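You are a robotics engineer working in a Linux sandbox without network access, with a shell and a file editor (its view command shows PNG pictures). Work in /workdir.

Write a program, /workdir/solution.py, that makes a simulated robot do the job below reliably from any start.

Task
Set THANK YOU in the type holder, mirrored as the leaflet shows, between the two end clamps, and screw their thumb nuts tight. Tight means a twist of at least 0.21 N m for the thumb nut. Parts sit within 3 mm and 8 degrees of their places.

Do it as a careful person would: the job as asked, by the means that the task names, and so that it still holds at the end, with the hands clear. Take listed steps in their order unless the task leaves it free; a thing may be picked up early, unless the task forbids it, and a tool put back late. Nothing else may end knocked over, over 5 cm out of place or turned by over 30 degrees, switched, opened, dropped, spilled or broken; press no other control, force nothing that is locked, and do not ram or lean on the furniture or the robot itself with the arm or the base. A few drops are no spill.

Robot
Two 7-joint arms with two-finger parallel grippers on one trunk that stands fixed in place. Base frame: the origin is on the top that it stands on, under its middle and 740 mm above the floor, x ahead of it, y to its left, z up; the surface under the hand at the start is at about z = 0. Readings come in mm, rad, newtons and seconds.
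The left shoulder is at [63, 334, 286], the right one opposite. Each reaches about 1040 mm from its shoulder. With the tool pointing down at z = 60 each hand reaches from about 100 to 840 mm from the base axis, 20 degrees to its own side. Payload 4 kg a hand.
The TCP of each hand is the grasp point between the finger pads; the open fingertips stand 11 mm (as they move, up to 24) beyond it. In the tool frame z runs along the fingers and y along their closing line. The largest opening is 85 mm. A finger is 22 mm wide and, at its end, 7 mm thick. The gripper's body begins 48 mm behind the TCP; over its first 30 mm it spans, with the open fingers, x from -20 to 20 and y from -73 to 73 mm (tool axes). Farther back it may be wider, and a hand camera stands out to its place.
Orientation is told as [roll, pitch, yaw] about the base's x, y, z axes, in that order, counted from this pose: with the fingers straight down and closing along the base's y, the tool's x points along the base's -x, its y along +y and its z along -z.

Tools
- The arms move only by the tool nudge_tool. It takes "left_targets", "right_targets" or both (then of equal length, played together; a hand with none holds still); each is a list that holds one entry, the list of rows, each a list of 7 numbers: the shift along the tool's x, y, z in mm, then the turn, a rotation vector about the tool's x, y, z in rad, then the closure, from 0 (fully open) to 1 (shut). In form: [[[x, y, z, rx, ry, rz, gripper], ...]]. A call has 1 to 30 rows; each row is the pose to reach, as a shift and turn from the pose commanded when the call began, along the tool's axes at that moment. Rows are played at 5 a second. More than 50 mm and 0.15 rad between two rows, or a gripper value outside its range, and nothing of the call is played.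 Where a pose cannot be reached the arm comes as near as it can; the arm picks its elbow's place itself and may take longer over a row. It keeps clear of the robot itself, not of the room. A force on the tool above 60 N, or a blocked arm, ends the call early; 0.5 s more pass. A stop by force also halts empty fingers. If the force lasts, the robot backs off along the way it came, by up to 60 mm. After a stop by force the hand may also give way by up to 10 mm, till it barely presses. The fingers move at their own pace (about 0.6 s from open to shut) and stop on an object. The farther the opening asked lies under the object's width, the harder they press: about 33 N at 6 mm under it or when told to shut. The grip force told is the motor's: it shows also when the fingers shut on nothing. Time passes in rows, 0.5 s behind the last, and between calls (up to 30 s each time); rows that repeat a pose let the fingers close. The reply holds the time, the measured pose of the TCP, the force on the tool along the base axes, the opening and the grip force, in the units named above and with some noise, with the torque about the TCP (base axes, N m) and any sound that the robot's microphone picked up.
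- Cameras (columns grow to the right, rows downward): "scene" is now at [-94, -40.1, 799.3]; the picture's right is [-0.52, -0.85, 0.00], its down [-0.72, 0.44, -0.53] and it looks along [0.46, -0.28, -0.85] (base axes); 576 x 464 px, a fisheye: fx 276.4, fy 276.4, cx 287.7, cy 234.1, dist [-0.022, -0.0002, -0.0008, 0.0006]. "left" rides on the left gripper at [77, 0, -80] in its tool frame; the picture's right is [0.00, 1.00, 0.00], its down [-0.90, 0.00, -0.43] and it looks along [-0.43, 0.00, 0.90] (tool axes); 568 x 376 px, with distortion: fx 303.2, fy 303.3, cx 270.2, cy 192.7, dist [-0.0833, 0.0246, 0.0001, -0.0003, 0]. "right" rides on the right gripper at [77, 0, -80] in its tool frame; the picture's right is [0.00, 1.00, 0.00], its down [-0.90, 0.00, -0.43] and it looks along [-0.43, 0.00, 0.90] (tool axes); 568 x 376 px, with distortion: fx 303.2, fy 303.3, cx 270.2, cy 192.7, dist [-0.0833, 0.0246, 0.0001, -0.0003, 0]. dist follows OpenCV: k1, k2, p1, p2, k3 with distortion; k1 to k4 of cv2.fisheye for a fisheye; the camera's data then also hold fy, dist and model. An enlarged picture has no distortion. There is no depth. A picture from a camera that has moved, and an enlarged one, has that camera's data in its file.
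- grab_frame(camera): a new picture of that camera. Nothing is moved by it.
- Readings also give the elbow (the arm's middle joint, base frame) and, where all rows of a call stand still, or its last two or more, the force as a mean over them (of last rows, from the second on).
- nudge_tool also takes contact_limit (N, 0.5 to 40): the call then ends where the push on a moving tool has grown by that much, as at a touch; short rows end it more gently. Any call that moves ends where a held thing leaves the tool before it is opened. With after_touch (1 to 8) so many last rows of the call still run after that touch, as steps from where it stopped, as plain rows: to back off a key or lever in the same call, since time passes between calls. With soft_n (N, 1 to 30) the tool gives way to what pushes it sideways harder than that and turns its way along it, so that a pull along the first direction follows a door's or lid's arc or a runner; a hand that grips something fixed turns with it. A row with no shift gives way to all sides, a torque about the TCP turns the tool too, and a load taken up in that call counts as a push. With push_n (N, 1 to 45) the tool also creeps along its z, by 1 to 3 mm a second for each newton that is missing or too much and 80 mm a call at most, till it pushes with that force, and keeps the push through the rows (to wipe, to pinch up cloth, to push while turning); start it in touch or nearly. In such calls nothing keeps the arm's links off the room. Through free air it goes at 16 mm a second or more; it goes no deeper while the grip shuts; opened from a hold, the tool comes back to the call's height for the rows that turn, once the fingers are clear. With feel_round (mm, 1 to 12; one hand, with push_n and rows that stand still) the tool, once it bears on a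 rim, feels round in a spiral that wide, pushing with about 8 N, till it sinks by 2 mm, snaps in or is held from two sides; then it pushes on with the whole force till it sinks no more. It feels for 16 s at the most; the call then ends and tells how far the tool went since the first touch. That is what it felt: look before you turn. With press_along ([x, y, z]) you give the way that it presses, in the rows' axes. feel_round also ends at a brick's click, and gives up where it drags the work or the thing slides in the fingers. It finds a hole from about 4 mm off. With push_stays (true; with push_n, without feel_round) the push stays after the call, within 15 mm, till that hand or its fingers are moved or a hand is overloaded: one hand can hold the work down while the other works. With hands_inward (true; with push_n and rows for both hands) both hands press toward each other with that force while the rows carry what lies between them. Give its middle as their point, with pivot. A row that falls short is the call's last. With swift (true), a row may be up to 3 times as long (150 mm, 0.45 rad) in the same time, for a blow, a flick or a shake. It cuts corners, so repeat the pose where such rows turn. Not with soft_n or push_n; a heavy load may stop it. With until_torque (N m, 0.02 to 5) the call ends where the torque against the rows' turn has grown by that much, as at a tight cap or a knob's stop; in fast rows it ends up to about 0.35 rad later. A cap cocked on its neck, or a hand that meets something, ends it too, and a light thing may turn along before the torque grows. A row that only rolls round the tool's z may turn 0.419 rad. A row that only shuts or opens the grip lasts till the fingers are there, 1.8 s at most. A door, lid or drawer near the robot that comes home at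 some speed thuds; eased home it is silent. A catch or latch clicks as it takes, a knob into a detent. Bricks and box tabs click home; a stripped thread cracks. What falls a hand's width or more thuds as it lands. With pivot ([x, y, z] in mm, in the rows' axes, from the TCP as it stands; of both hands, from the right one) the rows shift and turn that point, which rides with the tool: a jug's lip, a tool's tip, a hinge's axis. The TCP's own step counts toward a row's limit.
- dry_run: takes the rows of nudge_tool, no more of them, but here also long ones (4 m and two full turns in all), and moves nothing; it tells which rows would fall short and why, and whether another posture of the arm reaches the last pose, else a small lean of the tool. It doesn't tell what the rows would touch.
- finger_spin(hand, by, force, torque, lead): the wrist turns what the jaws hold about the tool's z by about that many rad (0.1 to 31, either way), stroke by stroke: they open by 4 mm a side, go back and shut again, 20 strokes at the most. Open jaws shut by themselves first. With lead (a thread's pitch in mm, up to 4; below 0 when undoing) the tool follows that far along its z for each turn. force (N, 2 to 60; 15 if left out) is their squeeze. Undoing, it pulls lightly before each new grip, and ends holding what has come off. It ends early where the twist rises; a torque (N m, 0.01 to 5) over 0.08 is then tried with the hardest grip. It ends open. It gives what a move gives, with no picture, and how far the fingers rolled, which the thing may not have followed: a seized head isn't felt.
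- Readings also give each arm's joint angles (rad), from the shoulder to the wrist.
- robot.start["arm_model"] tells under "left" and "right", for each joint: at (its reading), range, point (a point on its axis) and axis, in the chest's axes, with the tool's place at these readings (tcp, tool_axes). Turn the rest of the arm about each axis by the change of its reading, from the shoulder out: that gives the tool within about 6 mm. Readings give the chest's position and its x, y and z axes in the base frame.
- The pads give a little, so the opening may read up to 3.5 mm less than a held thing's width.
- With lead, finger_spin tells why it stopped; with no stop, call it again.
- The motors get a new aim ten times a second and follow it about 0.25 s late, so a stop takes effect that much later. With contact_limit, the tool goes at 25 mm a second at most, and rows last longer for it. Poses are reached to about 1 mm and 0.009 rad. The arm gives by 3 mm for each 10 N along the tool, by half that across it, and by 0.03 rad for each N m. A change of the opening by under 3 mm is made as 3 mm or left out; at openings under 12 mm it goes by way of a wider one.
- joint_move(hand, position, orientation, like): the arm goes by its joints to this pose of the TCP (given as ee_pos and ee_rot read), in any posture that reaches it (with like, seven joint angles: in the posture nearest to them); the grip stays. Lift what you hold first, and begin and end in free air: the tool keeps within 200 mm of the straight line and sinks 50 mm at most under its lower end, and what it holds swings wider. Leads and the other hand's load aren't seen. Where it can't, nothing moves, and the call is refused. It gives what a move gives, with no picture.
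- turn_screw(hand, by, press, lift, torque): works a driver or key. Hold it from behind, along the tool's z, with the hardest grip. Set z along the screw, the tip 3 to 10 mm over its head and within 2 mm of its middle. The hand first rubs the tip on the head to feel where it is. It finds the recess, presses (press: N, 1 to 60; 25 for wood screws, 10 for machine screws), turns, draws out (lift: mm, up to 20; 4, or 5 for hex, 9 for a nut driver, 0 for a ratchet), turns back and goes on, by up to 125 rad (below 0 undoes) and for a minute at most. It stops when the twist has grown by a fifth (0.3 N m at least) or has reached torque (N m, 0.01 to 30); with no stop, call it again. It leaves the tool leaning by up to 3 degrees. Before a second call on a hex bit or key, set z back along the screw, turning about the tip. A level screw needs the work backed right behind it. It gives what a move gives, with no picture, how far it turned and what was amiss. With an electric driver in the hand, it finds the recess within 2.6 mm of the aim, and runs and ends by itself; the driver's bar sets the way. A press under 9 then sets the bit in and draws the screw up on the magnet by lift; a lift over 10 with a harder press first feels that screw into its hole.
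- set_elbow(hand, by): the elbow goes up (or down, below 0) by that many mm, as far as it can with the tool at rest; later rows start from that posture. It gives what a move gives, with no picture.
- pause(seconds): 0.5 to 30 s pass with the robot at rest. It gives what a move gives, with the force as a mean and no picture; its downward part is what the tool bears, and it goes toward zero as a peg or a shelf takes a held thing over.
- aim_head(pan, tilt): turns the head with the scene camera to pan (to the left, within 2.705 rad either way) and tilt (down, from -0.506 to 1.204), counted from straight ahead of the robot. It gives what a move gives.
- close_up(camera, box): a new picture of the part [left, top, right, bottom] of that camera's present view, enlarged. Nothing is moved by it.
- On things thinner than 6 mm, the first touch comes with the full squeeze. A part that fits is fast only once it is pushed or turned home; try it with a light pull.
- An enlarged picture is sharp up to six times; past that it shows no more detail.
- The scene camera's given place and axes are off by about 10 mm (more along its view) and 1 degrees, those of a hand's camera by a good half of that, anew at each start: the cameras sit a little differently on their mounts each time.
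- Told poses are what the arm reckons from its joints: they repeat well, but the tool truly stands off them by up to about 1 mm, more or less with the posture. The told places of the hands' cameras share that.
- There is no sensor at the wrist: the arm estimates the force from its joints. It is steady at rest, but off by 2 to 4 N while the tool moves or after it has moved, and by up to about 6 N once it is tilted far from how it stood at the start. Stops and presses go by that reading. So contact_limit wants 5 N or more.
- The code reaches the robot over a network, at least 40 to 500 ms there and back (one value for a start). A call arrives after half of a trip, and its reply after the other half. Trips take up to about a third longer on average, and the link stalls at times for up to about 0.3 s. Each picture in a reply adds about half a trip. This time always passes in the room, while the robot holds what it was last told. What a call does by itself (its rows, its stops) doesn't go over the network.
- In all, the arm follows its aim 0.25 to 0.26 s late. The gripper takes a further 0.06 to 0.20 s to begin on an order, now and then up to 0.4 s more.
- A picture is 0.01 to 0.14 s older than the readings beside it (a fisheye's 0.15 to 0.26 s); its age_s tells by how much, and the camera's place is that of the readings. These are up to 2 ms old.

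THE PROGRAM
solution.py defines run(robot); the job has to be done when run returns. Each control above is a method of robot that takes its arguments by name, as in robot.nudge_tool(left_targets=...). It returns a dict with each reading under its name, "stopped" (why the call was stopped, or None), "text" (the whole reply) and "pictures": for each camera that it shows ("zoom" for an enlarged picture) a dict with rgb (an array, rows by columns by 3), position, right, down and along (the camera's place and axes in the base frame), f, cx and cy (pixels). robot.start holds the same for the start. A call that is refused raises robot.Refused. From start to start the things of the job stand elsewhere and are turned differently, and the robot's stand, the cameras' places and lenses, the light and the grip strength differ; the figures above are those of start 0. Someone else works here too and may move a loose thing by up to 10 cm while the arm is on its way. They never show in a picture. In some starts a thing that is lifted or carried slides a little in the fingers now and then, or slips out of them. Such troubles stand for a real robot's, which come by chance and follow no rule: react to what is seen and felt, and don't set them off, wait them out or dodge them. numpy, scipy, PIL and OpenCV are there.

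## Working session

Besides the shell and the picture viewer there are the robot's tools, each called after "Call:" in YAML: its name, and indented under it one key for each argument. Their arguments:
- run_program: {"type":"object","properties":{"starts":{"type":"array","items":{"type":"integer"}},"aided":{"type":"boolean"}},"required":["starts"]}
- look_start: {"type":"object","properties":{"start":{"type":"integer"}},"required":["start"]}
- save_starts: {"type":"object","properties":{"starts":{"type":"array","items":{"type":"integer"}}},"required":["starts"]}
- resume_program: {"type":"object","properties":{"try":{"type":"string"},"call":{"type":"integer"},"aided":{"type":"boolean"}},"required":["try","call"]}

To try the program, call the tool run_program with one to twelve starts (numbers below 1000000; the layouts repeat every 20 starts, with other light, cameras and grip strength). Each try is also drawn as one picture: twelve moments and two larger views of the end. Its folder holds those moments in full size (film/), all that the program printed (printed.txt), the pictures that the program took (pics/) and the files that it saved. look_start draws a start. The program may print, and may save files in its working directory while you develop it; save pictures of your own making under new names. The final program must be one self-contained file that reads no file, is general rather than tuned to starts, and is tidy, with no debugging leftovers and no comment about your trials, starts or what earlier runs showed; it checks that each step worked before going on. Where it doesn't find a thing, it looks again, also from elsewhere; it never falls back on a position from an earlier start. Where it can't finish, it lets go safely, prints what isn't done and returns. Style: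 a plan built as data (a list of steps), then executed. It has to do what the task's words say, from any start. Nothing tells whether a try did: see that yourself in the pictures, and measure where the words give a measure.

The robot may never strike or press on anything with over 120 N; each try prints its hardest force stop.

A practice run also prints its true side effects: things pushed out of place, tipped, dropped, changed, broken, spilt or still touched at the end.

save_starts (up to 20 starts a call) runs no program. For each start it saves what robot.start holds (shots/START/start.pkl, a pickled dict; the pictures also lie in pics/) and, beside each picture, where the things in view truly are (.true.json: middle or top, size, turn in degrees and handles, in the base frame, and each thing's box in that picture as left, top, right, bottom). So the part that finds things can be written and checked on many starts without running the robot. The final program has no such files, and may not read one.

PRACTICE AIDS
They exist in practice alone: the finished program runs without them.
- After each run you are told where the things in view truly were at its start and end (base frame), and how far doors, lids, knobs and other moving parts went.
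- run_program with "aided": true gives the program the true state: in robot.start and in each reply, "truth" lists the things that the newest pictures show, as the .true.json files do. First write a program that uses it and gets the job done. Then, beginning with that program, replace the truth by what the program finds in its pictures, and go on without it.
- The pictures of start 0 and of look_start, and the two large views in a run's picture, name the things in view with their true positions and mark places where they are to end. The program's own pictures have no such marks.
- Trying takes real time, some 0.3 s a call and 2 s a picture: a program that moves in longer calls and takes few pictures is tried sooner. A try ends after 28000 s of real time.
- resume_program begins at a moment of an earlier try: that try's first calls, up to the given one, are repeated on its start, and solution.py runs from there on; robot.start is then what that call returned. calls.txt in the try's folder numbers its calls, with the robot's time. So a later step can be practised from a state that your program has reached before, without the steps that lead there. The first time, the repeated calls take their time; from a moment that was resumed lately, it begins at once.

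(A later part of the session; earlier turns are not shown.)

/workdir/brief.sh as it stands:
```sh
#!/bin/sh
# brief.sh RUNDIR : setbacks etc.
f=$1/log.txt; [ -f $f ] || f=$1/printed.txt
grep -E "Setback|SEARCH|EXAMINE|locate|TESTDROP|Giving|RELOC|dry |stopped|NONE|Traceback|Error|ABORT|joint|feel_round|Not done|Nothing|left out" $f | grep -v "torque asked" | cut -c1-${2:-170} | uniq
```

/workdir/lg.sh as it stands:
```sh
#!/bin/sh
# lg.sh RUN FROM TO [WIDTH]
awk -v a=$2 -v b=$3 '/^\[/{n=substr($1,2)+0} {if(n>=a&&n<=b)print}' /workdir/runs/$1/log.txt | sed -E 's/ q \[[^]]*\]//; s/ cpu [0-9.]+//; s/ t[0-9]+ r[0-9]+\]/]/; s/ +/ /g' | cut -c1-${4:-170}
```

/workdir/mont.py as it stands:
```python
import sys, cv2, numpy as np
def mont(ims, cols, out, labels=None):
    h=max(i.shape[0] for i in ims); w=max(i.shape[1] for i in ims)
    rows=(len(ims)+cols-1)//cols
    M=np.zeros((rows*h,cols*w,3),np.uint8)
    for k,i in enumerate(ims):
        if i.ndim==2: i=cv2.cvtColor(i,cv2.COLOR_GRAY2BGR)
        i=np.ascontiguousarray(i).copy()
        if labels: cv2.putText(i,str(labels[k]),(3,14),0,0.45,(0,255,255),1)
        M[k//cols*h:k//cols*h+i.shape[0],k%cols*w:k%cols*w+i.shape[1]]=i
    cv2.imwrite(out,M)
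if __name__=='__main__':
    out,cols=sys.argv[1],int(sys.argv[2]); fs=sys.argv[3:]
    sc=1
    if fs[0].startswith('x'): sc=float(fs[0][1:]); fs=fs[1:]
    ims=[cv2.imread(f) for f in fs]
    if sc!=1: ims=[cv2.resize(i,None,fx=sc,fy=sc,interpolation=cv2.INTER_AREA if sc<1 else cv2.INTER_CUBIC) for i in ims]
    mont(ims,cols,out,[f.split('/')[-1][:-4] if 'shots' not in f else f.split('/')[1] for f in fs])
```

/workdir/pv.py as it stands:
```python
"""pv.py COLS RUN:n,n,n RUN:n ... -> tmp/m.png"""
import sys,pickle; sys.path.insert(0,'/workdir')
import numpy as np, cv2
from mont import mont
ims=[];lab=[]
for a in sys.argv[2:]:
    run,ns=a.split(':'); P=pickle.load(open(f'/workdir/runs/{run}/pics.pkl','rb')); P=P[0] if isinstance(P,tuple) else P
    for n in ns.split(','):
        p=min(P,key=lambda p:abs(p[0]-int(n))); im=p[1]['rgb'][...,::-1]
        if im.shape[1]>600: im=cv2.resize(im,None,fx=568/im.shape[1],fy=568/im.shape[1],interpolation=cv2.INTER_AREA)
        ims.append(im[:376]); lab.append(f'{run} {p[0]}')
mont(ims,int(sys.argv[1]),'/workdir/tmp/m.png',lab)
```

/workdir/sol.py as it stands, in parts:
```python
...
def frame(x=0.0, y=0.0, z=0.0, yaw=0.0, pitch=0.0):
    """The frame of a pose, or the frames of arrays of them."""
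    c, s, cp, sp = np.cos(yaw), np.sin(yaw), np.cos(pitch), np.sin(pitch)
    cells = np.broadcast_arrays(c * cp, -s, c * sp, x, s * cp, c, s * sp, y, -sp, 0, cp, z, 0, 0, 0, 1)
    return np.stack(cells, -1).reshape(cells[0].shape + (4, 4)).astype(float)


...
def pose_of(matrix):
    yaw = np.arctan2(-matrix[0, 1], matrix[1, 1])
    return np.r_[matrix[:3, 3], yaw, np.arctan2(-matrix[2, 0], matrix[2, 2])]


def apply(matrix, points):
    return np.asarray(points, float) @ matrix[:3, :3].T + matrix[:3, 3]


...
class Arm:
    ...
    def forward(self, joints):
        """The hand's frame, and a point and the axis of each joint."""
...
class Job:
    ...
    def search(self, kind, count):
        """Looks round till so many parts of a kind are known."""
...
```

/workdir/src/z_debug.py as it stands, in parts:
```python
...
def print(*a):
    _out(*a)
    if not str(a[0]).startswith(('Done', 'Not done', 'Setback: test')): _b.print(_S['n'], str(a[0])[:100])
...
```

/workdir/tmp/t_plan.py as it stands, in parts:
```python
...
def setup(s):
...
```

View /workdir/runs/023_start94/film.png

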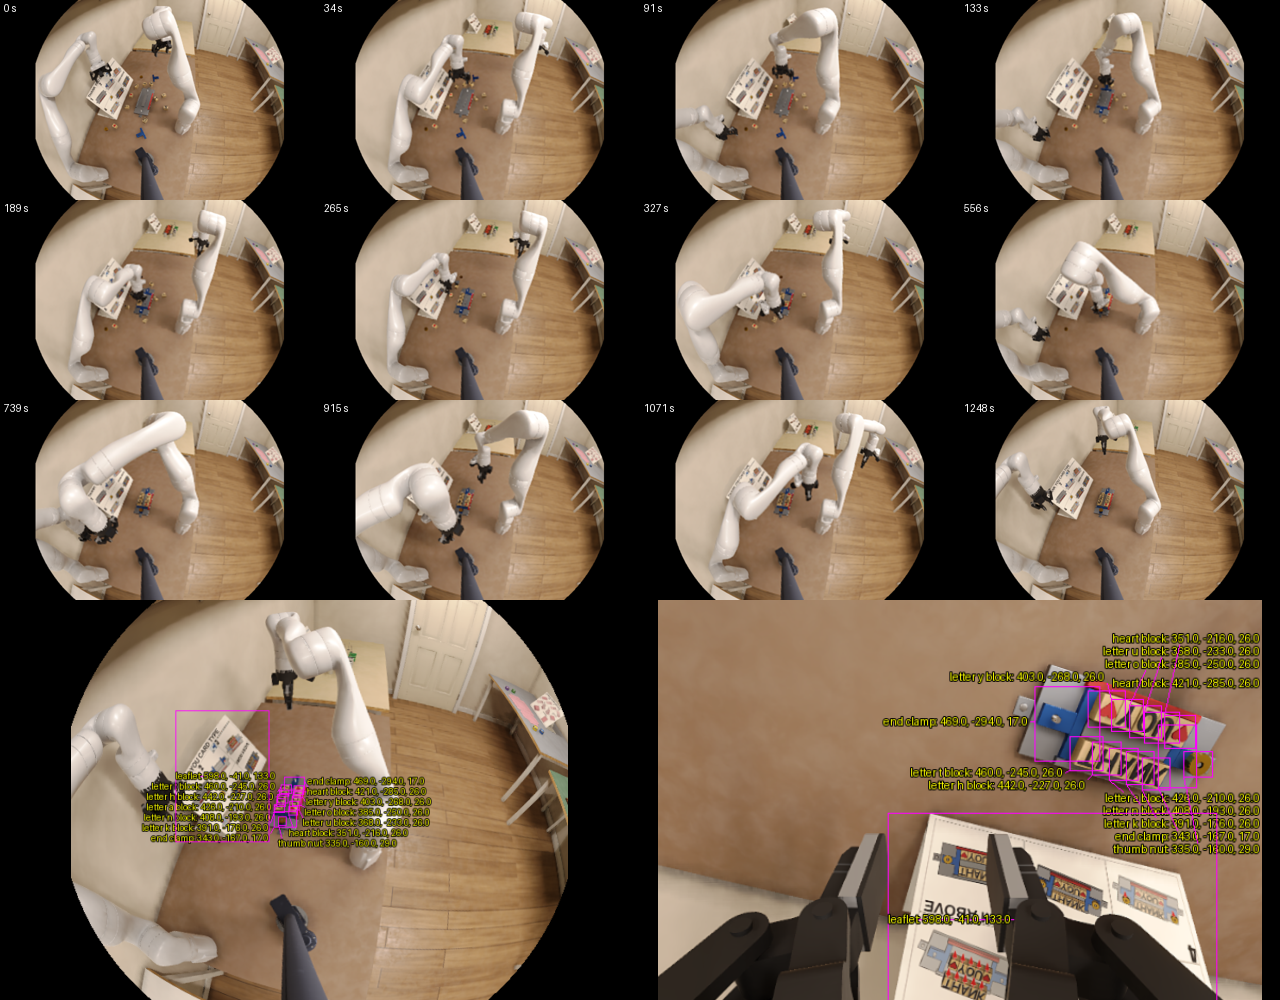

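```bash
cd /workdir && export OMP_NUM_THREADS=1 && cat > tmp/t94.py <<'E'
import sys; sys.path.insert(0,'/workdir/tmp')
from t_plan import *
arms,room=setup(14); a=arms[0]; H=frame(406,-230,0,-pi/4)
for n,q in ((305,[-0.16,0.56,-0.62,2.15,0.08,0.41,1.13]),(307,[-0.08,0.6,-0.54,2.17,0.06,0.32,1.19]),(309,[-0.19,0.51,-0.62,2.12,0.02,0.49,1.23]),(324,[0.19,0.9,-0.97,1.81,0.39,0.79,1.37])):
    _,p,ax=a.forward(np.array(q)); print(n,'elbow in holder frame',apply(inv(H),p[3]),'axis',ax[3]@H[:3,:3])
for s in [*range(15),16,17,18,19]:
    arms,room=setup(s); print(s,[apply(inv(room.holder),a.shoulder)[:2].round() for a in arms],pose_of(inv(room.holder)@room.furniture[2].place)[[1,3]]-(200,0))
E
python3 tmp/t94.py; grep find_wall runs/023_*/log.txt | awk 'NR%4==0' | cut -c1-90; ./lg.sh 023_start81 130 138 200; ./lg.sh 023_start81 237 245 200;  python3 pv.py 3 023_start81:132,239 023_start97:78 023_start96:76,317 023_start92:65
```

```text
305 elbow in holder frame [-516.89  333.72  644.25] axis [-0.37  0.88 -0.31]
307 elbow in holder frame [-493.08  334.11  634.91] axis [-0.38  0.88 -0.29]
309 elbow in holder frame [-532.62  322.29  654.82] axis [-0.39  0.88 -0.28]
324 elbow in holder frame [-374.94  340.92  551.42] axis [ 0.11  0.76 -0.65]
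0 [array([-595.,  145.]), array([-125., -319.])] [399.97   0.02]
1 [array([-482., -258.]), array([ 178., -268.])] [399.97  -0.02]
2 [array([-476., -264.]), array([ 184., -267.])] [396.   0.]
3 [array([ -77., -264.]), array([ 583., -267.])] [400.  -0.]
4 [array([-639.,  149.]), array([-172., -318.])] [400.   0.]
5 [array([  74., -314.]), array([541., 152.])] [396.   0.]
6 [array([-537.,  155.]), array([ -75., -316.])] [399.97  -0.02]
7 [array([ 177., -314.]), array([644., 152.])] [400.  -0.]
8 [array([-437.,  152.]), array([  26., -318.])] [403.97  -0.02]
9 [array([-583.,  205.]), array([-121., -266.])] [395.97  -0.02]
10 [array([-638.,  155.]), array([-175., -316.])] [395.97  -0.02]
11 [array([-577., -265.]), array([  83., -266.])] [400.   0.]
12 [array([ 177., -314.]), array([643., 153.])] [400.   0.]
13 [array([-637.,  150.]), array([-171., -317.])] [396.  -0.]
14 [array([-635.,  151.]), array([-171., -318.])] [396.   0.]
16 [array([-390.,  199.]), array([  77., -268.])] [400.   0.]
17 [array([-541.,  151.]), array([ -76., -317.])] [396.  -0.]
18 [array([-543.,  152.]), array([ -78., -316.])] [396.   0.]
19 [array([-529., -218.]), array([ 131., -216.])] [404.  -0.]
runs/023_start80/log.txt:[57 t65 r139] find_wall [ -0. 400.  -0.  -0.] 0.27 cpu 0.1
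runs/023_start81/log.txt:[60 t84 r152] find_wall [  0. 396.   0.   0.] 0.31 cpu 0.1
runs/023_start83/log.txt:[60 t79 r156] find_wall [ -0. 392.  -0.   0.] 0.35 cpu 0.1
runs/023_start86/log.txt:[56 t70 r155] find_wall [  0. 400.   0.  -0.] 0.26 cpu 0.1
runs/023_start88/log.txt:[55 t52 r128] find_wall [  0. 400.  -0.  -0.] 0.26 cpu 0.1
runs/023_start90/log.txt:[57 t65 r135] find_wall [ -0. 404.   0.   0.] 0.41 cpu 0.1
runs/023_start92/log.txt:[58 t82 r153] find_wall [  0.   408.     0.     0.02] 0.26 cpu 0.
runs/023_start93/log.txt:[53 t72 r150] find_wall [  0. 400.   0.  -0.] 0.42 cpu 0.0
runs/023_start94/log.txt:[57 t68 r135] find_wall [  0. 404.   0.  -0.] 0.34 cpu 0.1
runs/023_start96/log.txt:[53 t57 r131] find_wall [ -0. 400.   0.  -0.] 0.28 cpu 0.1
runs/023_start97/log.txt:[55 t59 r145] find_wall [  0. 404.   0.   0.] 0.35 cpu 0.1
runs/023_start98/log.txt:[58 t78 r159] find_wall [  0. 396.   0.  -0.] 0.28 cpu 0.1
[131] nudge l 14 [352.9, -148.0, 91.5] [0.002, 0.007, -1.572] F [-1.6, 0.6, 0.4] w 32.0 6.4 
[132] fit share 0.25 n 38 d [-5.96 -0.79 1.86 0.08 11.48 -0.1 ] at [ 352.18 -141.79 56.6 -1.57]
Setback: the A does not sit in the fingers as it should.
[134] nudge l 8 [314.1, 150.1, 90.9] [0.004, 0.004, -1.37] F [-0.1, 1.1, -0.1] w 32.0 5.2 
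[135] notice heart[237, 47, -36] H[412, 129, 0] nut[435, 216, -90] | H O T U Y heart heart nut nut unseen 276
[136] nudge l 15 {'contact_limit': 14} [315.0, 150.0, 40.3] [0.002, 0.006, -1.37] F [-1.1, 1.8, 12.6] w 32.0 7.3 
[136] lower ((0, 25), (0, -1)) -> 2.6 part [ 0.94 -0.03 2.62 0.06 0.18 0.08]
[137] nudge l 1 [314.9, 150.4, 40.3] [0.002, 0.006, -1.37] F [0.6, 0.9, 0.9] w 41.6 3.2 
[138] nudge l 2 [315.1, 150.6, 88.5] [-0.003, 0.002, -1.37] F [-0.1, 0.9, -1.5] w 41.6 1.5 
[138] plan set the A at x -0, y 28: left final pick [314.86 151.06 37.69 4.91 0. ] put [ 353.07 -148.7 48.82 4.71 0. ]
[238] nudge l 10 [297.4, -148.6, 90.7] [-0.005, 0.003, -1.571] F [-1.5, 1.4, -1.5] w 32.0 4.7 
[239] fit share 0.17 n 69 d [-0.73 1.88 2.69 0.41 10.7 1.72] at [ 295.35 -149.23 56.59 1.6 ]
Setback: the O does not sit in the fingers as it should.
[241] nudge l 5 [194.9, 31.7, 91.9] [-0.004, -0.003, -1.372] F [0.2, 0.9, -0.8] w 32.0 3.0 
[242] notice | Y heart nut nut unseen 237
[243] nudge l 15 {'contact_limit': 14} [194.8, 31.3, 43.5] [-0.003, 0.0, -1.372] F [0.7, 1.5, 1.8] w 32.0 16.7 ["stopped in row 15 (left hand): the force on the tool changed by as much as was asked; t
[243] lower ((0, 25), (0, -1)) -> 6.2 part [ 0.07 0.09 6.22 0.23 0.16 -0.03]
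[244] nudge l 1 [194.8, 31.3, 43.4] [-0.002, 0.0, -1.372] F [0.9, 1.0, -0.1] w 41.6 3.0 
[245] nudge l 2 [194.5, 31.1, 92.3] [-0.003, -0.002, -1.37] F [0.5, 1.8, -0.6] w 41.6 3.1 
[245] plan set the O at x -0, y -28: left final pick [194.79 31.13 37.28 4.91 0. ] put [ 296.27 -148.67 48.8 4.71 0. ]
```

```bash
cd /workdir && cat > tmp/t_slide2.py <<'E'
import sys,re,glob,numpy as np
np.set_printoptions(suppress=True,precision=1,linewidth=200)
for d in sorted(glob.glob('runs/02[03]_start*')):
    kind=None; st=0; out=[]
    for l in open(d+'/log.txt'):
        m=re.search(r'plan \w+ the (\w+) at.*(final|RELOC)',l)
        if m: kind=m[1]; st=1 if m[2]=='final' and kind not in('nut','clamp') else 0; continue
        if st and 'nudge' in l: last=l
        if st and re.search(r'\] lower \(\(3, 35',l):
            z=float(re.search(r'\[[-\d.]+, [-\d.]+, ([-\d.]+)\]',last)[1]); F=float(re.search(r'F \[[-\d.]+, [-\d.]+, ([-\d.]+)\]',last)[1])
            out.append(f"{z:.0f}/{F:.0f}"); st=0
        if 'left the tool' in l: out.append('SLIP:'+kind)
        if 'does not sit in the f' in l: out.append('SLID:'+kind)
    print(d[5:],*out)
E
python3 tmp/t_slide2.py
```

```text
020_start40 SLIP:clamp SLIP:clamp 49/6 50/9 50/6 49/4 49/6 47/6 48/7 49/5 48/8 48/3
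020_start41 53/6 48/8 51/12 48/6 SLIP:T SLIP:T 50/12 48/8 50/8 48/6 49/11 47/6
020_start42 49/7 48/7 49/6 48/5 49/5 50/6 48/6 49/5 48/8 48/5
020_start43 48/5 49/4 50/1 48/10 47/6 50/5 48/3 49/1 48/4 48/10
020_start44 48/9 49/11 49/9 48/9 48/9 49/4 48/9 48/9 47/8 49/9
020_start45 48/10 49/10 48/6 49/9 49/9 48/6 48/8 49/8 48/6 48/10
020_start46 49/6 48/6 49/6 48/6 49/8 48/5 50/11 48/4 49/9 49/9
020_start47 48/7 48/8 47/9 48/5 SLIP:T SLIP:T 49/5 49/6 48/3 49/5 49/6 SLIP:heart SLIP:heart 52/1
020_start48 SLIP:clamp SLIP:clamp
020_start49 SLID:K 49/8 49/2 49/7 49/3 48/4 49/4 48/6 49/4 49/5 49/4
020_start50 49/10 49/5 48/11 50/3 48/8 48/3 48/10 48/10 48/11 49/10
020_start51 48/6 48/4 48/7 49/8 48/3 49/6 47/8 49/4 48/6 50/8
023_start80 49/7 49/8 48/10 50/5 49/4 48/5 49/11 49/4 49/2 48/4
023_start81 48/4 48/4 SLID:A 50/5 50/3 48/8 49/7 53/6 SLID:O 49/4 49/7 50/8
023_start83 49/5 50/5 49/4 47/12 49/13 48/5 48/5 49/5 49/4 48/10
023_start86 48/5 48/4 48/7 49/7 48/7 50/3 48/2 49/4 48/2 50/9
023_start88 48/8 48/4 48/4 49/4 48/4 49/8 47/6 48/4 48/10 50/1
023_start90 51/7 48/8 48/9 49/5 48/6 48/6 48/7 49/6 48/7 49/9 SLIP:nut SLIP:nut
023_start92 49/4 48/9 49/5 48/9 49/8 48/8 49/5 49/9 49/3 49/11
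023_start93 48/7 49/7 48/8 49/6 49/10 48/7 48/8 50/3 48/4 48/8
023_start94 52/9 48/4 49/9 49/7 48/7 48/4 49/5 48/2 48/9 48/5 SLIP:nut SLIP:nut SLIP:nut SLIP:nut
023_start96 SLIP:clamp SLIP:clamp 50/8 48/8 49/8 48/6 48/10 48/5 49/6 49/5 49/8 48/6 49/3 SLIP:nut SLIP:nut
023_start97 SLIP:clamp SLIP:clamp 49/11 74/1 50/6 49/6 48/8 48/7 48/12 49/5 48/9 49/7
023_start98 49/5 49/7 49/10 49/6 49/8 47/9 48/7 48/7 49/9 49/2
```

View /workdir/tmp/m.png

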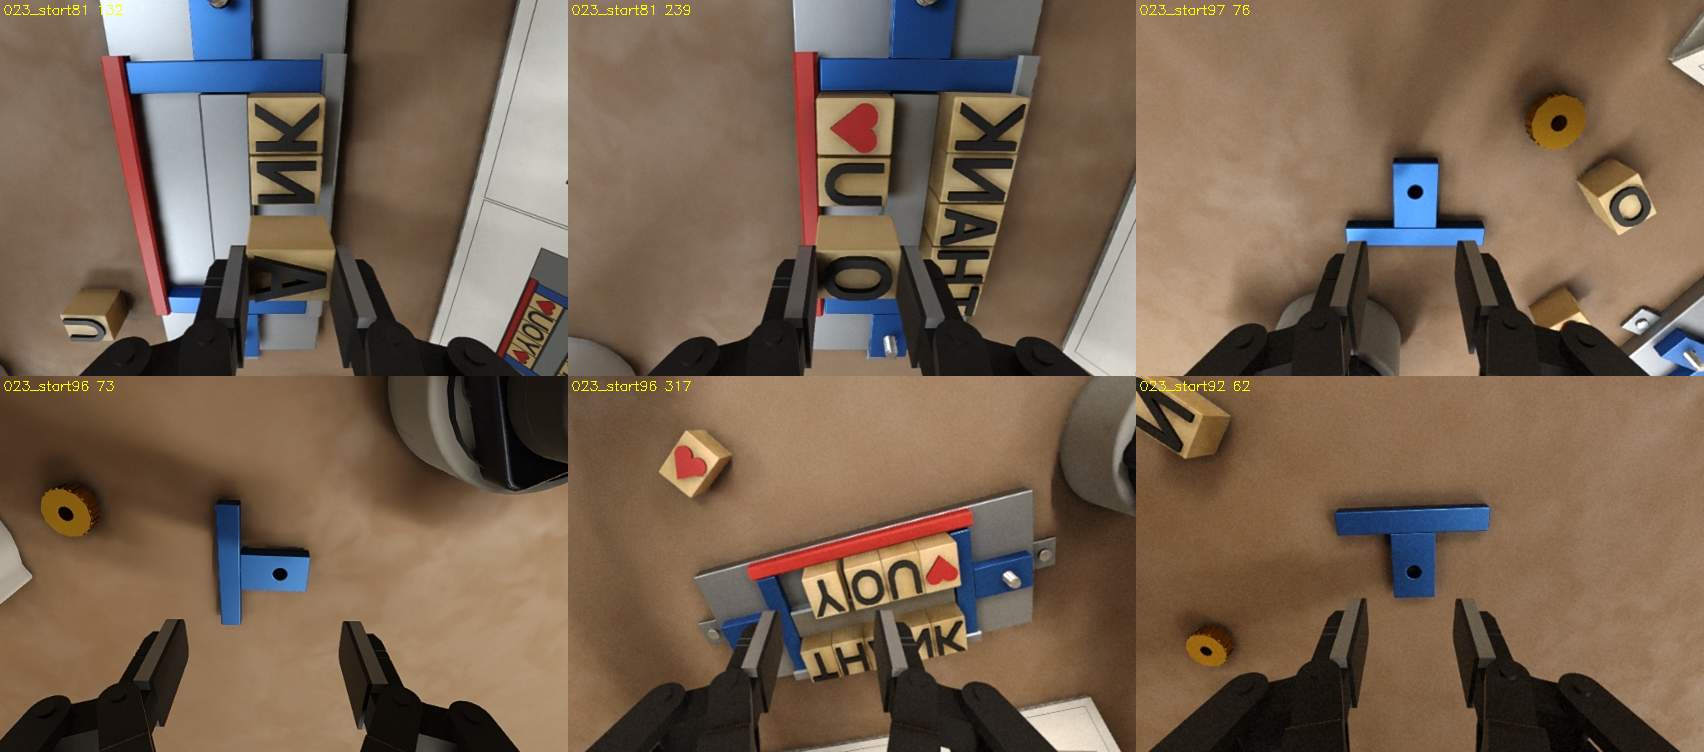

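```bash
cd /workdir && ./lg.sh 023_start92 61 66 330; ./lg.sh 023_start97 75 79 330; echo; ./lg.sh 023_start96 311 345 200 | grep -v set_e | cut -c1-200; echo; grep -n -A8 "lower ((3, 35" runs/023_start97/log.txt | sed -n 9,22p | sed -E 's/ q \[[^]]*\]//' | cut -c1-250
```

```text
[61] set_e l 0 {'by': 300} [621.1, 438.5, 92.3] [0.0, 0.005, 0.469] F [-0.4, 0.7, 0.3] w 36.5 2.0 ['left hand out of reach, approached as far as the arm can: row 1']
[62] notice clamp[628, 444, 27] nut[746, 342, -135] | A H K N O T U Y clamp clamp heart heart nut nut unseen 331
[62] fit share 1.00 n 120 d [-0.34 1.58 -0.01 -0. -0.07 2.15] at [626.48 445.35 -0.68 0.51]
[63] nudge l 18 {'contact_limit': 14} [626.0, 444.7, 25.6] [0.0, -0.002, 0.504] F [-0.7, 0.1, -1.4] w 36.5 5.8 
[64] nudge l 1 [626.0, 444.7, 25.9] [0.0, -0.002, 0.513] F [-2.0, -0.1, 0.2] w 0.0 2.5 
[65] nudge l 1 [626.0, 444.7, 25.8] [0.0, -0.002, 0.505] F [-1.7, 0.5, 1.2] w 35.9 1.6 
Setback: the fingers did not get hold of the clamp.
[66] nudge l 2 [626.4, 446.0, 90.6] [0.0, -0.002, 0.505] F [-0.4, -0.6, 0.5] w 35.9 2.1 
[66] SEARCH clamp 2
[75] nudge r 9 [98.3, 108.5, 91.1] [-0.005, -0.01, -1.892] F [1.4, 2.0, -0.3] w 36.3 2.6 
[76] notice nut[183, 128, -45] clamp[101, 113, 72] O[212, 74, 27] | A H K N O T U Y clamp heart heart nut nut unseen 315
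[76] fit share 0.90 n 112 d [-2.09 -0.83 -0.05 -0.03 -0.15 -0.56] at [100.69 110.69 -0.08 1.25]
[77] nudge r 18 {'contact_limit': 14} [101.4, 110.8, 32.7] [-0.005, -0.002, -1.897] F [1.3, 1.0, 1.9] w 36.3 6.5 ["stopped in row 18 (right hand): the force on the tool changed by as much as was asked; the commanded pose now lies on the row's line, as far along as the tool got"]
[78] nudge r 1 [101.3, 110.8, 32.7] [-0.003, -0.002, -1.896] F [1.3, 0.8, 2.1] w 36.3 2.2 
Setback: the fingers did not get hold of the clamp.
[79] nudge r 2 [101.6, 110.3, 91.8] [0.005, 0.0, -1.895] F [0.3, 2.6, -0.2] w 36.3 1.4 
[79] SEARCH clamp 1

[311] fit share 0.87 n 95 d [ 3.35 0.15 -0.01 0. -0.05 0.62] at [ 193.72 -127.68 12. -0.77]
[313] nudge l 2 [174.0, -115.7, 122.6] [0.001, 0.0, -0.525] F [0.9, -2.5, -0.8] w 41.6 1.0 
[314] fit share 0.87 n 94 d [ 3.33 -0.06 -0. 0. -0.04 0.43] at [ 193.56 -127.82 12. -0.78]
[316] nudge l 8 [174.1, -135.7, 121.8] [0.002, 0.005, 0.524] F [0.3, -1.7, -0.6] w 41.6 1.9 
[317] fit share 0.99 n 96 d [ 3.46 -0.35 0.01 -0.01 0.11 0.44] at [ 193.45 -128.12 12.02 -0.78]
Setback: the Y does not sit in its place.
[317] SEARCH Y 1
[318] dry left hand would fall short: row 3 (row 3: the arm would meet the other arm; short by 32.0 mm and 0.0 rad; no clear posture reaches the last pose from here; it does with the tool turned by [-
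[320] dry left hand would fall short: row 3 (row 3: the arm would meet the other arm; short by 33.0 mm and 0.0 rad; no clear posture reaches the last pose from here; it does with the tool turned by [-
[322] nudge l 8 [133.3, -92.8, 220.2] [-0.002, 0.0, -0.525] F [0.9, -1.0, -0.6] w 41.6 2.3 
[323] notice heart[162, -239, 72] | heart nut nut unseen 114
[323] blobs 4 [[198.0, -140.0], [550.0, -131.0], [412.0, 53.0], [209.0, -129.0]]
[323] EXAMINE Y [ 197.98 -140.05 14.01]
[325] nudge l 1 [140.8, -106.7, 219.6] [-0.002, 0.0, -0.525] F [-0.1, -0.6, -0.8] w 41.6 1.8 
[326] notice heart[162, -239, 72] | heart nut nut unseen 112
[326] blobs 12 [[196.0, -138.0], [406.0, -382.0], [556.0, -146.0], [457.0, -297.0], [206.0, -127.0]]
[328] nudge l 8 [169.2, -156.3, 149.3] [-0.002, 0.002, 0.527] F [0.6, -0.8, 0.2] w 41.6 2.1 
[329] notice heart[161, -239, 72] | heart nut nut unseen 109
[329] blobs 2 [[192.0, -129.0], [194.0, -132.0]]
[331] nudge l 8 [197.9, -172.9, 150.0] [0.0, 0.002, 1.571] F [1.5, 0.1, -1.3] w 41.6 1.9 
[332] notice heart[162, -240, 72] | heart nut nut unseen 107
[332] blobs 4 [[192.0, -129.0], [-148.0, 57.0], [202.0, -110.0], [478.0, -4.0]]
[334] nudge l 8 [226.5, -156.4, 150.4] [0.0, -0.004, 2.618] F [-0.6, -1.7, -0.8] w 41.6 1.8 
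[335] notice heart[163, -239, 81] | heart nut nut unseen 107
[335] blobs 4 [[187.0, -134.0], [-25.0, -66.0], [164.0, 42.0], [85.0, -74.0]]
[335] locate Y 4 views seed [ 187.36 -133.7 14. ] -> [ 193.57 -128. 26.84] z-axis [0. 0. 1.] x-axis [ 0.72 -0.69 0. ] filled 0.52 truth None
[335] plan set the Y at x 24, y -28: left RELOC pick [ 193.57 -128. 49.35 2.38 -0. ] put [ 60.07 -138.06 36.7 2.56 0. ]
[337] nudge l 2 [193.6, -127.5, 91.5] [0.0, 0.003, 2.377] F [0.7, -1.4, 0.0] w 41.6 1.7 
[339] nudge l 12 {'contact_limit': 14} [193.7, -127.4, 49.3] [0.0, 0.002, 2.379] F [0.0, -1.9, -0.2] w 41.6 2.6 
[340] nudge l 1 [193.4, -127.9, 49.6] [0.0, 0.001, 2.377] F [-0.1, -3.4, -0.4] w 32.0 1.3 
[341] nudge l 2 [193.5, -127.6, 91.7] [-0.002, 0.002, 2.379] F [0.1, -2.3, -0.8] w 32.0 1.8 
[343] nudge l 4 [59.7, -137.7, 91.8] [-0.002, 0.0, 2.555] F [0.8, -1.2, -1.0] w 32.0 2.1 
[344] notice | heart nut nut unseen 107
[345] nudge l 15 {'contact_limit': 14} [60.3, -137.8, 37.4] [-0.002, -0.002, 2.554] F [0.7, -0.6, 2.2] w 32.0 4.9 
[345] lower ((0, 25), (0, -1)) -> 0.7 part [-0.06 0.41 0.7 0.1 0.16 -0.18]

153-[145 t259 r570] nudge r 1  [320.0, -106.0, 128.6] [0.002, 0.0, 2.365] F [0.1, 2.2, -2.6] w 42.1 1.2 
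--
165:[157 t281 r603] lower ((3, 35), (3, 13.0), (3, 13.0), (3, -2.5)) -> 25.7 part [ 7.88  0.04 25.67 -0.19 -0.95 -0.34] cpu 0.0
166-[158 t282 r604] nudge l 1  [341.8, -126.8, 114.5] [0.0, 0.012, 2.361] F [2.3, -0.5, -0.1] w 32.0 1.6 
167-[159 t282 r605] fit share 0.86 n 147 d [-0.68 -0.5  -0.39 -0.05  0.19  0.08] at [ 343.21 -128.1    78.29   -0.79] cpu 0.0
168-[160 t286 r613] nudge l 19 {'contact_limit': 14} [340.1, -124.1, 49.4] [0.002, 0.0, 2.37] F [-1.1, 1.0, 9.0] w 32.0 7.6 
169:[160 t286 r613] lower ((3, 35), (3, 13.0), (3, 13.0), (3, -2.5)) -> 1.1 part [ 3.6  -0.39  1.15 -0.25 -0.07  0.26] cpu 0.0
170-[161 t286 r615] fit share 0.81 n 149 d [-0.21  0.04  0.1   0.01  0.11  0.31] at [ 340.37 -124.27   12.1    -0.78] cpu 0.1
171-[162 t288 r617] nudge l 1 {'contact_limit': 14} [339.4, -122.8, 49.4] [-0.002, 0.003, 2.356] F [1.4, -2.4, 5.5] w 32.0 1.6 
172-[162 t288 r617] lower ((0, 0),) -> 0.1 part [ 1.12  0.23  0.08  0.2  -0.07 -0.24] cpu 0.0
173-[163 t289 r619] nudge l 1  [339.3, -122.6, 49.3] [-0.002, 0.003, 2.355] F [0.7, -0.8, 0.8] w 42.1 1.8 
174-[164 t290 r621] nudge l 1  [338.4, -120.9, 87.4] [-0.002, 0.0, 2.356] F [1.2, -0.5, 2.4] w 41.6 1.7 
175-[165 t290 r622] fit share 0.81 n 152 d [ 1.1   0.02  0.04 -0.    0.02 -0.71] at [ 339.69 -123.08   12.06   -0.8 ] cpu 0.0
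176-Done: set the N at x -25, y 28.
```

```bash
cd /workdir && ./brief.sh runs/023_start90 190 | head -50; grep -c "nudge" runs/023_start90/log.txt
```

```text
[227 t337 r711] plan set the Y at x 24, y -28: right RELOC pick [ 790.08 -335.72   38.59    3.61    0.2 ] put [ 691.12 -365.56   38.62    3.61    0.2 ] cpu 0.6
[276 t407 r877] nudge r 2  [593.4, -478.0, 92.1] [0.0, -0.002, 3.121] F [-0.4, 1.7, -0.4] w 0.0 q [-0.31  0.79 -0.07  1.4   0.06  0.96  0.21] 3.0 ['stopped in row 2 (right hand): the held th
Setback: the right arm did not get through: stopped in row 2 (right hand): the held thing left the tool; the commanded pose is now the measured one.
[277 t408 r878] SEARCH nut 2
[287 t410 r908] EXAMINE nut [ 808.23 -619.93   13.37]
[343 t529 r1111] dry right hand would fall short: row 11 (row 11: the arm would meet the other arm; short by 14.0 mm and 0.0 rad; no clear posture reaches the last pose from here; it does wi
[345 t530 r1113] dry right hand would fall short: row 11 (row 11: the arm would meet the other arm; short by 14.0 mm and 0.0 rad; no clear posture reaches the last pose from here; it does wi
[467 t1045 r1706] plan screw the nut at x 100, y 0: right RELOC pick [ 804.21 -612.39   28.81    5.5    -0.4 ] put [ 602.98 -443.41   29.09    5.7    -0.4 ] cpu 1.6
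[471 t1053 r1714] EXAMINE nut [ 810.69 -618.86    6.37]
[471 t1053 r1714] SEARCH nut 1
[478 t1053 r1733] EXAMINE nut [ 818.84 -626.27   13.36]
[540 t1186 r1880] plan screw the nut at x 100, y 0: right RELOC pick [ 801.9  -621.35   28.8     3.14    0.4 ] put [ 602.43 -452.55   29.09    3.61    0.4 ] cpu 1.8
[543 t1192 r1885] EXAMINE nut [ 811.05 -621.33    6.37]
[543 t1192 r1885] SEARCH nut 1
[550 t1192 r1905] EXAMINE nut [ 810.35 -622.05   13.37]
[671 t1443 r2246] plan screw the nut at x 100, y 0: right RELOC pick [ 802.71 -610.9    28.77    5.5    -0.5 ] put [ 643.57 -399.74   29.08    5.7    -0.5 ] cpu 1.6
[674 t1449 r2255] EXAMINE nut [ 810.69 -618.86    6.37]
[674 t1449 r2255] SEARCH nut 1
[681 t1449 r2275] EXAMINE nut [ 808.23 -619.93   13.37]
[703 t1500 r2344] dry left hand would fall short: row 18 (row 18: the arm would meet the robot's body; short by 7.0 mm and 0.052 rad; another posture of the arm reaches the last pose)
[705 t1506 r2345] dry left hand would fall short: row 18 (row 18: the arm would meet the robot's body; short by 7.0 mm and 0.052 rad; another posture of the arm reaches the last pose)
[768 t1658 r2576] plan screw the nut at x 100, y 0: right RELOC pick [ 799.87 -606.66   28.49    5.5    -0.6 ] put [ 641.9  -398.64   28.79    5.7    -0.6 ] cpu 1.0
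[771 t1662 r2582] EXAMINE nut [ 809.28 -616.03    6.37]
[771 t1662 r2582] SEARCH nut 1
[778 t1662 r2601] EXAMINE nut [ 801.86 -617.82   13.37]
[798 t1710 r2661] plan screw the nut at x 100, y 0: right RELOC pick [ 804.56 -612.75   28.81    2.36    0.4 ] put [ 602.98 -443.41   29.09    2.56    0.4 ] cpu 0.9
[803 t1718 r2672] EXAMINE nut [ 811.05 -619.21    6.37]
[803 t1718 r2672] SEARCH nut 1
[810 t1718 r2691] EXAMINE nut [ 808.23 -619.93   13.37]
[825 t1758 r2737] dry right hand would fall short: row 19, 20 (row 19: the arm would meet the other arm; short by 37.0 mm and 0.087 rad; no clear posture reaches the last pose from here; it 
[827 t1759 r2739] dry right hand would fall short: row 19, 20 (row 19: the arm would meet the other arm; short by 34.0 mm and 0.087 rad; no clear posture reaches the last pose from here; it 
[881 t1857 r2891] plan screw the nut at x 100, y 0: right RELOC pick [ 798.72 -620.29   28.77    3.14    0.5 ] put [ 600.54 -453.5    29.06    3.61    0.5 ] cpu 0.9
[884 t1862 r2897] EXAMINE nut [ 809.99 -620.27    6.37]
[884 t1862 r2897] SEARCH nut 1
[891 t1862 r2914] EXAMINE nut [ 810.35 -622.05   13.37]
[994 t2072 r3191] plan screw the nut at x 100, y 0: right RELOC pick [ 806.13 -616.43   31.28    5.5    -0.3 ] put [ 604.83 -444.62   31.57    5.7    -0.3 ] cpu 1.0
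[997 t2078 r3198] plan screw the nut at x 100, y 0: right RELOC pick [ 805.83 -614.72   26.78    5.5    -0.8 ] put [ 652.23 -418.7    26.35    4.65    0.77] cpu 1.3
Setback: the fingers did not get hold of the nut.
[1006 t2095 r3221] SEARCH nut 1
[1019 t2111 r3260] EXAMINE nut [ 812.47 -619.92   13.37]
[1091 t2240 r3457] plan screw the nut at x 100, y 0: right RELOC pick [ 806.14 -621.34   28.8     0.     -0.4 ] put [ 644.78 -410.05   29.11    0.46   -0.4 ] cpu 0.9
[1094 t2246 r3464] plan screw the nut at x 100, y 0: right RELOC pick [ 806.07 -621.34   27.58    0.     -0.7 ] put [ 453.36 -612.4    24.58    0.46    0.87] cpu 1.0
Setback: the fingers did not get hold of the nut.
[1102 t2261 r3482] SEARCH nut 1
[1109 t2261 r3498] EXAMINE nut [ 808.23 -624.17   13.36]
[1137 t2314 r3588] plan screw the nut at x 100, y 0: right RELOC pick [ 796.   -618.18   28.48    3.14    0.6 ] put [ 641.1  -411.89   28.78    3.61    0.6 ] cpu 0.9
[1140 t2322 r3601] EXAMINE nut [ 809.28 -618.15    6.37]
[1140 t2322 r3601] SEARCH nut 1
[1147 t2322 r3624] EXAMINE nut [ 808.23 -624.17   13.36]
[1147 t2322 r3624] ABORTED
458
```

```bash
cd /workdir && cat > tmp/exp_deep.py <<'E'
DEEPER = 0.0
def run(robot):
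    r = robot.start
    h = min(("left", "right"), key=lambda h: r[f"{h}_ee_pos"][2])
    g = 1 - r[f"{h}_width"] / 85
    def n(rows):
        r = robot.nudge_tool(**{f"{h}_targets": [rows]})
        print(r["t"], r[f"{h}_ee_pos"], r[f"{h}_force"], r[f"{h}_width"], r[f"{h}_gripper_force"], r["stopped"])
    if DEEPER: n([[0, 0, DEEPER, 0, 0, 0, g]])
    n([[0, 0, 0, 0, 0, 0, 1]])
    n([[0, 0, -25, 0, 0, 0, 1], [0, 0, -66, 0, 0, 0, 1]])
    robot.grab_frame(camera=h)
E
sed 's/DEEPER = 0.0/DEEPER = 2.0/' tmp/exp_deep.py > solution.py; sed -n '87,91p' runs/023_start97/calls.txt | cut -c1-150; sed -n '273,277p' runs/023_start90/calls.txt | cut -c1-150; ./lg.sh 023_start96 303 311 200
```

```text
87 152.2 s grab_frame
88 157.2 s nudge_tool
89 158.4 s nudge_tool
90 159.4 s nudge_tool
91 160.6 s nudge_tool
273 400.0 s grab_frame
274 404.7 s nudge_tool
275 405.7 s nudge_tool
276 406.9 s nudge_tool
277 408.1 s nudge_tool
[303] nudge l 20 [191.0, -125.4, 92.2] [0.002, -0.004, -0.782] F [0.3, -2.0, -0.8] w 32.0 7.4 
[304] set_e l 0 {'by': 300} [191.0, -125.5, 91.5] [0.002, -0.002, -0.789] F [0.1, -2.1, -0.4] w 32.0 3.1 ['left hand out of reach, approached as far as the arm can: row 1']
[305] fit share 0.90 n 92 d [-0.25 0.67 0.12 0.13 -0.17 0.02] at [ 191.4 -124.85 54.81 -0.79]
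[306] nudge l 14 {'contact_limit': 14} [193.7, -128.9, 49.4] [0.002, -0.002, -0.789] F [-0.2, 0.4, 7.5] w 32.0 9.9 
[306] lower ((3, 35), (3, 13.0), (3, 13.0), (3, -2.5)) -> 0.7 part [ 4.02 0.01 0.7 0.22 -0.24 -0.24]
[307] fit share 0.78 n 89 d [-0.77 0.05 0. 0. -0.02 0. ] at [ 194. -128.13 12. -0.79]
[308] nudge l 1 {'contact_limit': 14} [193.2, -128.5, 49.4] [-0.003, -0.007, -0.78] F [2.9, -3.0, 7.1] w 32.0 1.2 
[308] lower ((0, 0),) -> -0.0 part [ 3.41 -0.23 -0.01 -0.31 -0.26 0.28]
[309] nudge l 1 [192.9, -128.0, 49.4] [-0.002, -0.005, -0.78] F [0.8, -2.0, 0.5] w 41.6 1.4 
[310] nudge l 1 [190.8, -125.9, 88.3] [0.002, 0.0, -0.78] F [1.1, -1.3, 0.2] w 41.6 0.9 
[311] fit share 0.87 n 95 d [ 3.35 0.15 -0.01 0. -0.05 0.62] at [ 193.72 -127.68 12. -0.77]
```

Call:
resume_program:
  try: "023_start97"
  call: 88

```text
start 97: the program ran to its end; ended at 160 s after 4 calls; force stops 0; side effects: none; picture: runs/024_start97/film.png
truly, at the start (base frame, mm): letter t block middle [264.0, -449.0, 14.0], turned -11.0 degrees; letter h block middle [439.0, -114.0, 14.0], turned -84.0 degrees; letter a block middle [497.0, -166.0, 14.0], turned 157.0 degrees; letter n block middle [38.0, -147.0, 14.0], turned 4.0 degrees; letter k block middle [536.0, -243.0, 14.0], turned -81.0 degrees; heart block middle [171.0, -20.0, 14.0], turned -67.0 degrees; letter y block middle [362.0, -439.0, 14.0], turned -116.0 degrees; letter o block middle [213.0, 72.0, 14.0], turned -160.0 degrees; letter u block middle [639.0, -456.0, 14.0], turned 177.0 degrees; heart block middle [192.0, -202.0, 14.0], turned -140.0 degrees; end clamp middle [98.0, 100.0, 5.0], turned 72.0 degrees; end clamp middle [486.0, -398.0, 5.0], turned -43.0 degrees; thumb nut middle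 [185.0, 126.0, 7.0], turned -123.0 degrees; thumb nut middle [683.0, -298.0, 7.0], turned -94.0 degrees; leaflet middle [468.0, 59.0, 133.0], turned -44.0 degrees
truly, at the end (base frame, mm): letter h block middle [439.0, -114.0, 14.0], turned -84.0 degrees; letter a block middle [497.0, -166.0, 14.0], turned 157.0 degrees; letter n block middle [38.0, -147.0, 14.0], turned 4.0 degrees; letter k block middle [536.0, -243.0, 14.0], turned -81.0 degrees; heart block middle [171.0, -20.0, 14.0], turned -67.0 degrees; letter o block middle [213.0, 72.0, 14.0], turned -160.0 degrees; letter u block middle [639.0, -456.0, 14.0], turned 177.0 degrees; heart block middle [192.0, -202.0, 14.0], turned -140.0 degrees; end clamp middle [61.0, 178.0, 5.0], turned 57.0 degrees; end clamp middle [272.0, -96.0, 17.0], turned 135.0 degrees; thumb nut middle [185.0, 126.0, 7.0], turned -123.0 degrees; thumb nut middle [683.0, -298.0, 7.0], turned -94.0 degrees; leaflet middle [468.0, 59.0, 133.0], turned -44.0 degrees
158.0 [65.7, 182.9, 23.9] [0.4, 2.3, 1.1] 36.3 0.1 None
159.2 [65.7, 182.9, 23.9] [-0.1, 2.5, 1.0] 26.0 35.9 None
160.2 [64.9, 183.4, 89.7] [0.8, 0.9, -0.2] 0.0 28.8 stopped in row 2 (right hand): the held thing left the tool; the commanded pose is now the measured one
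```

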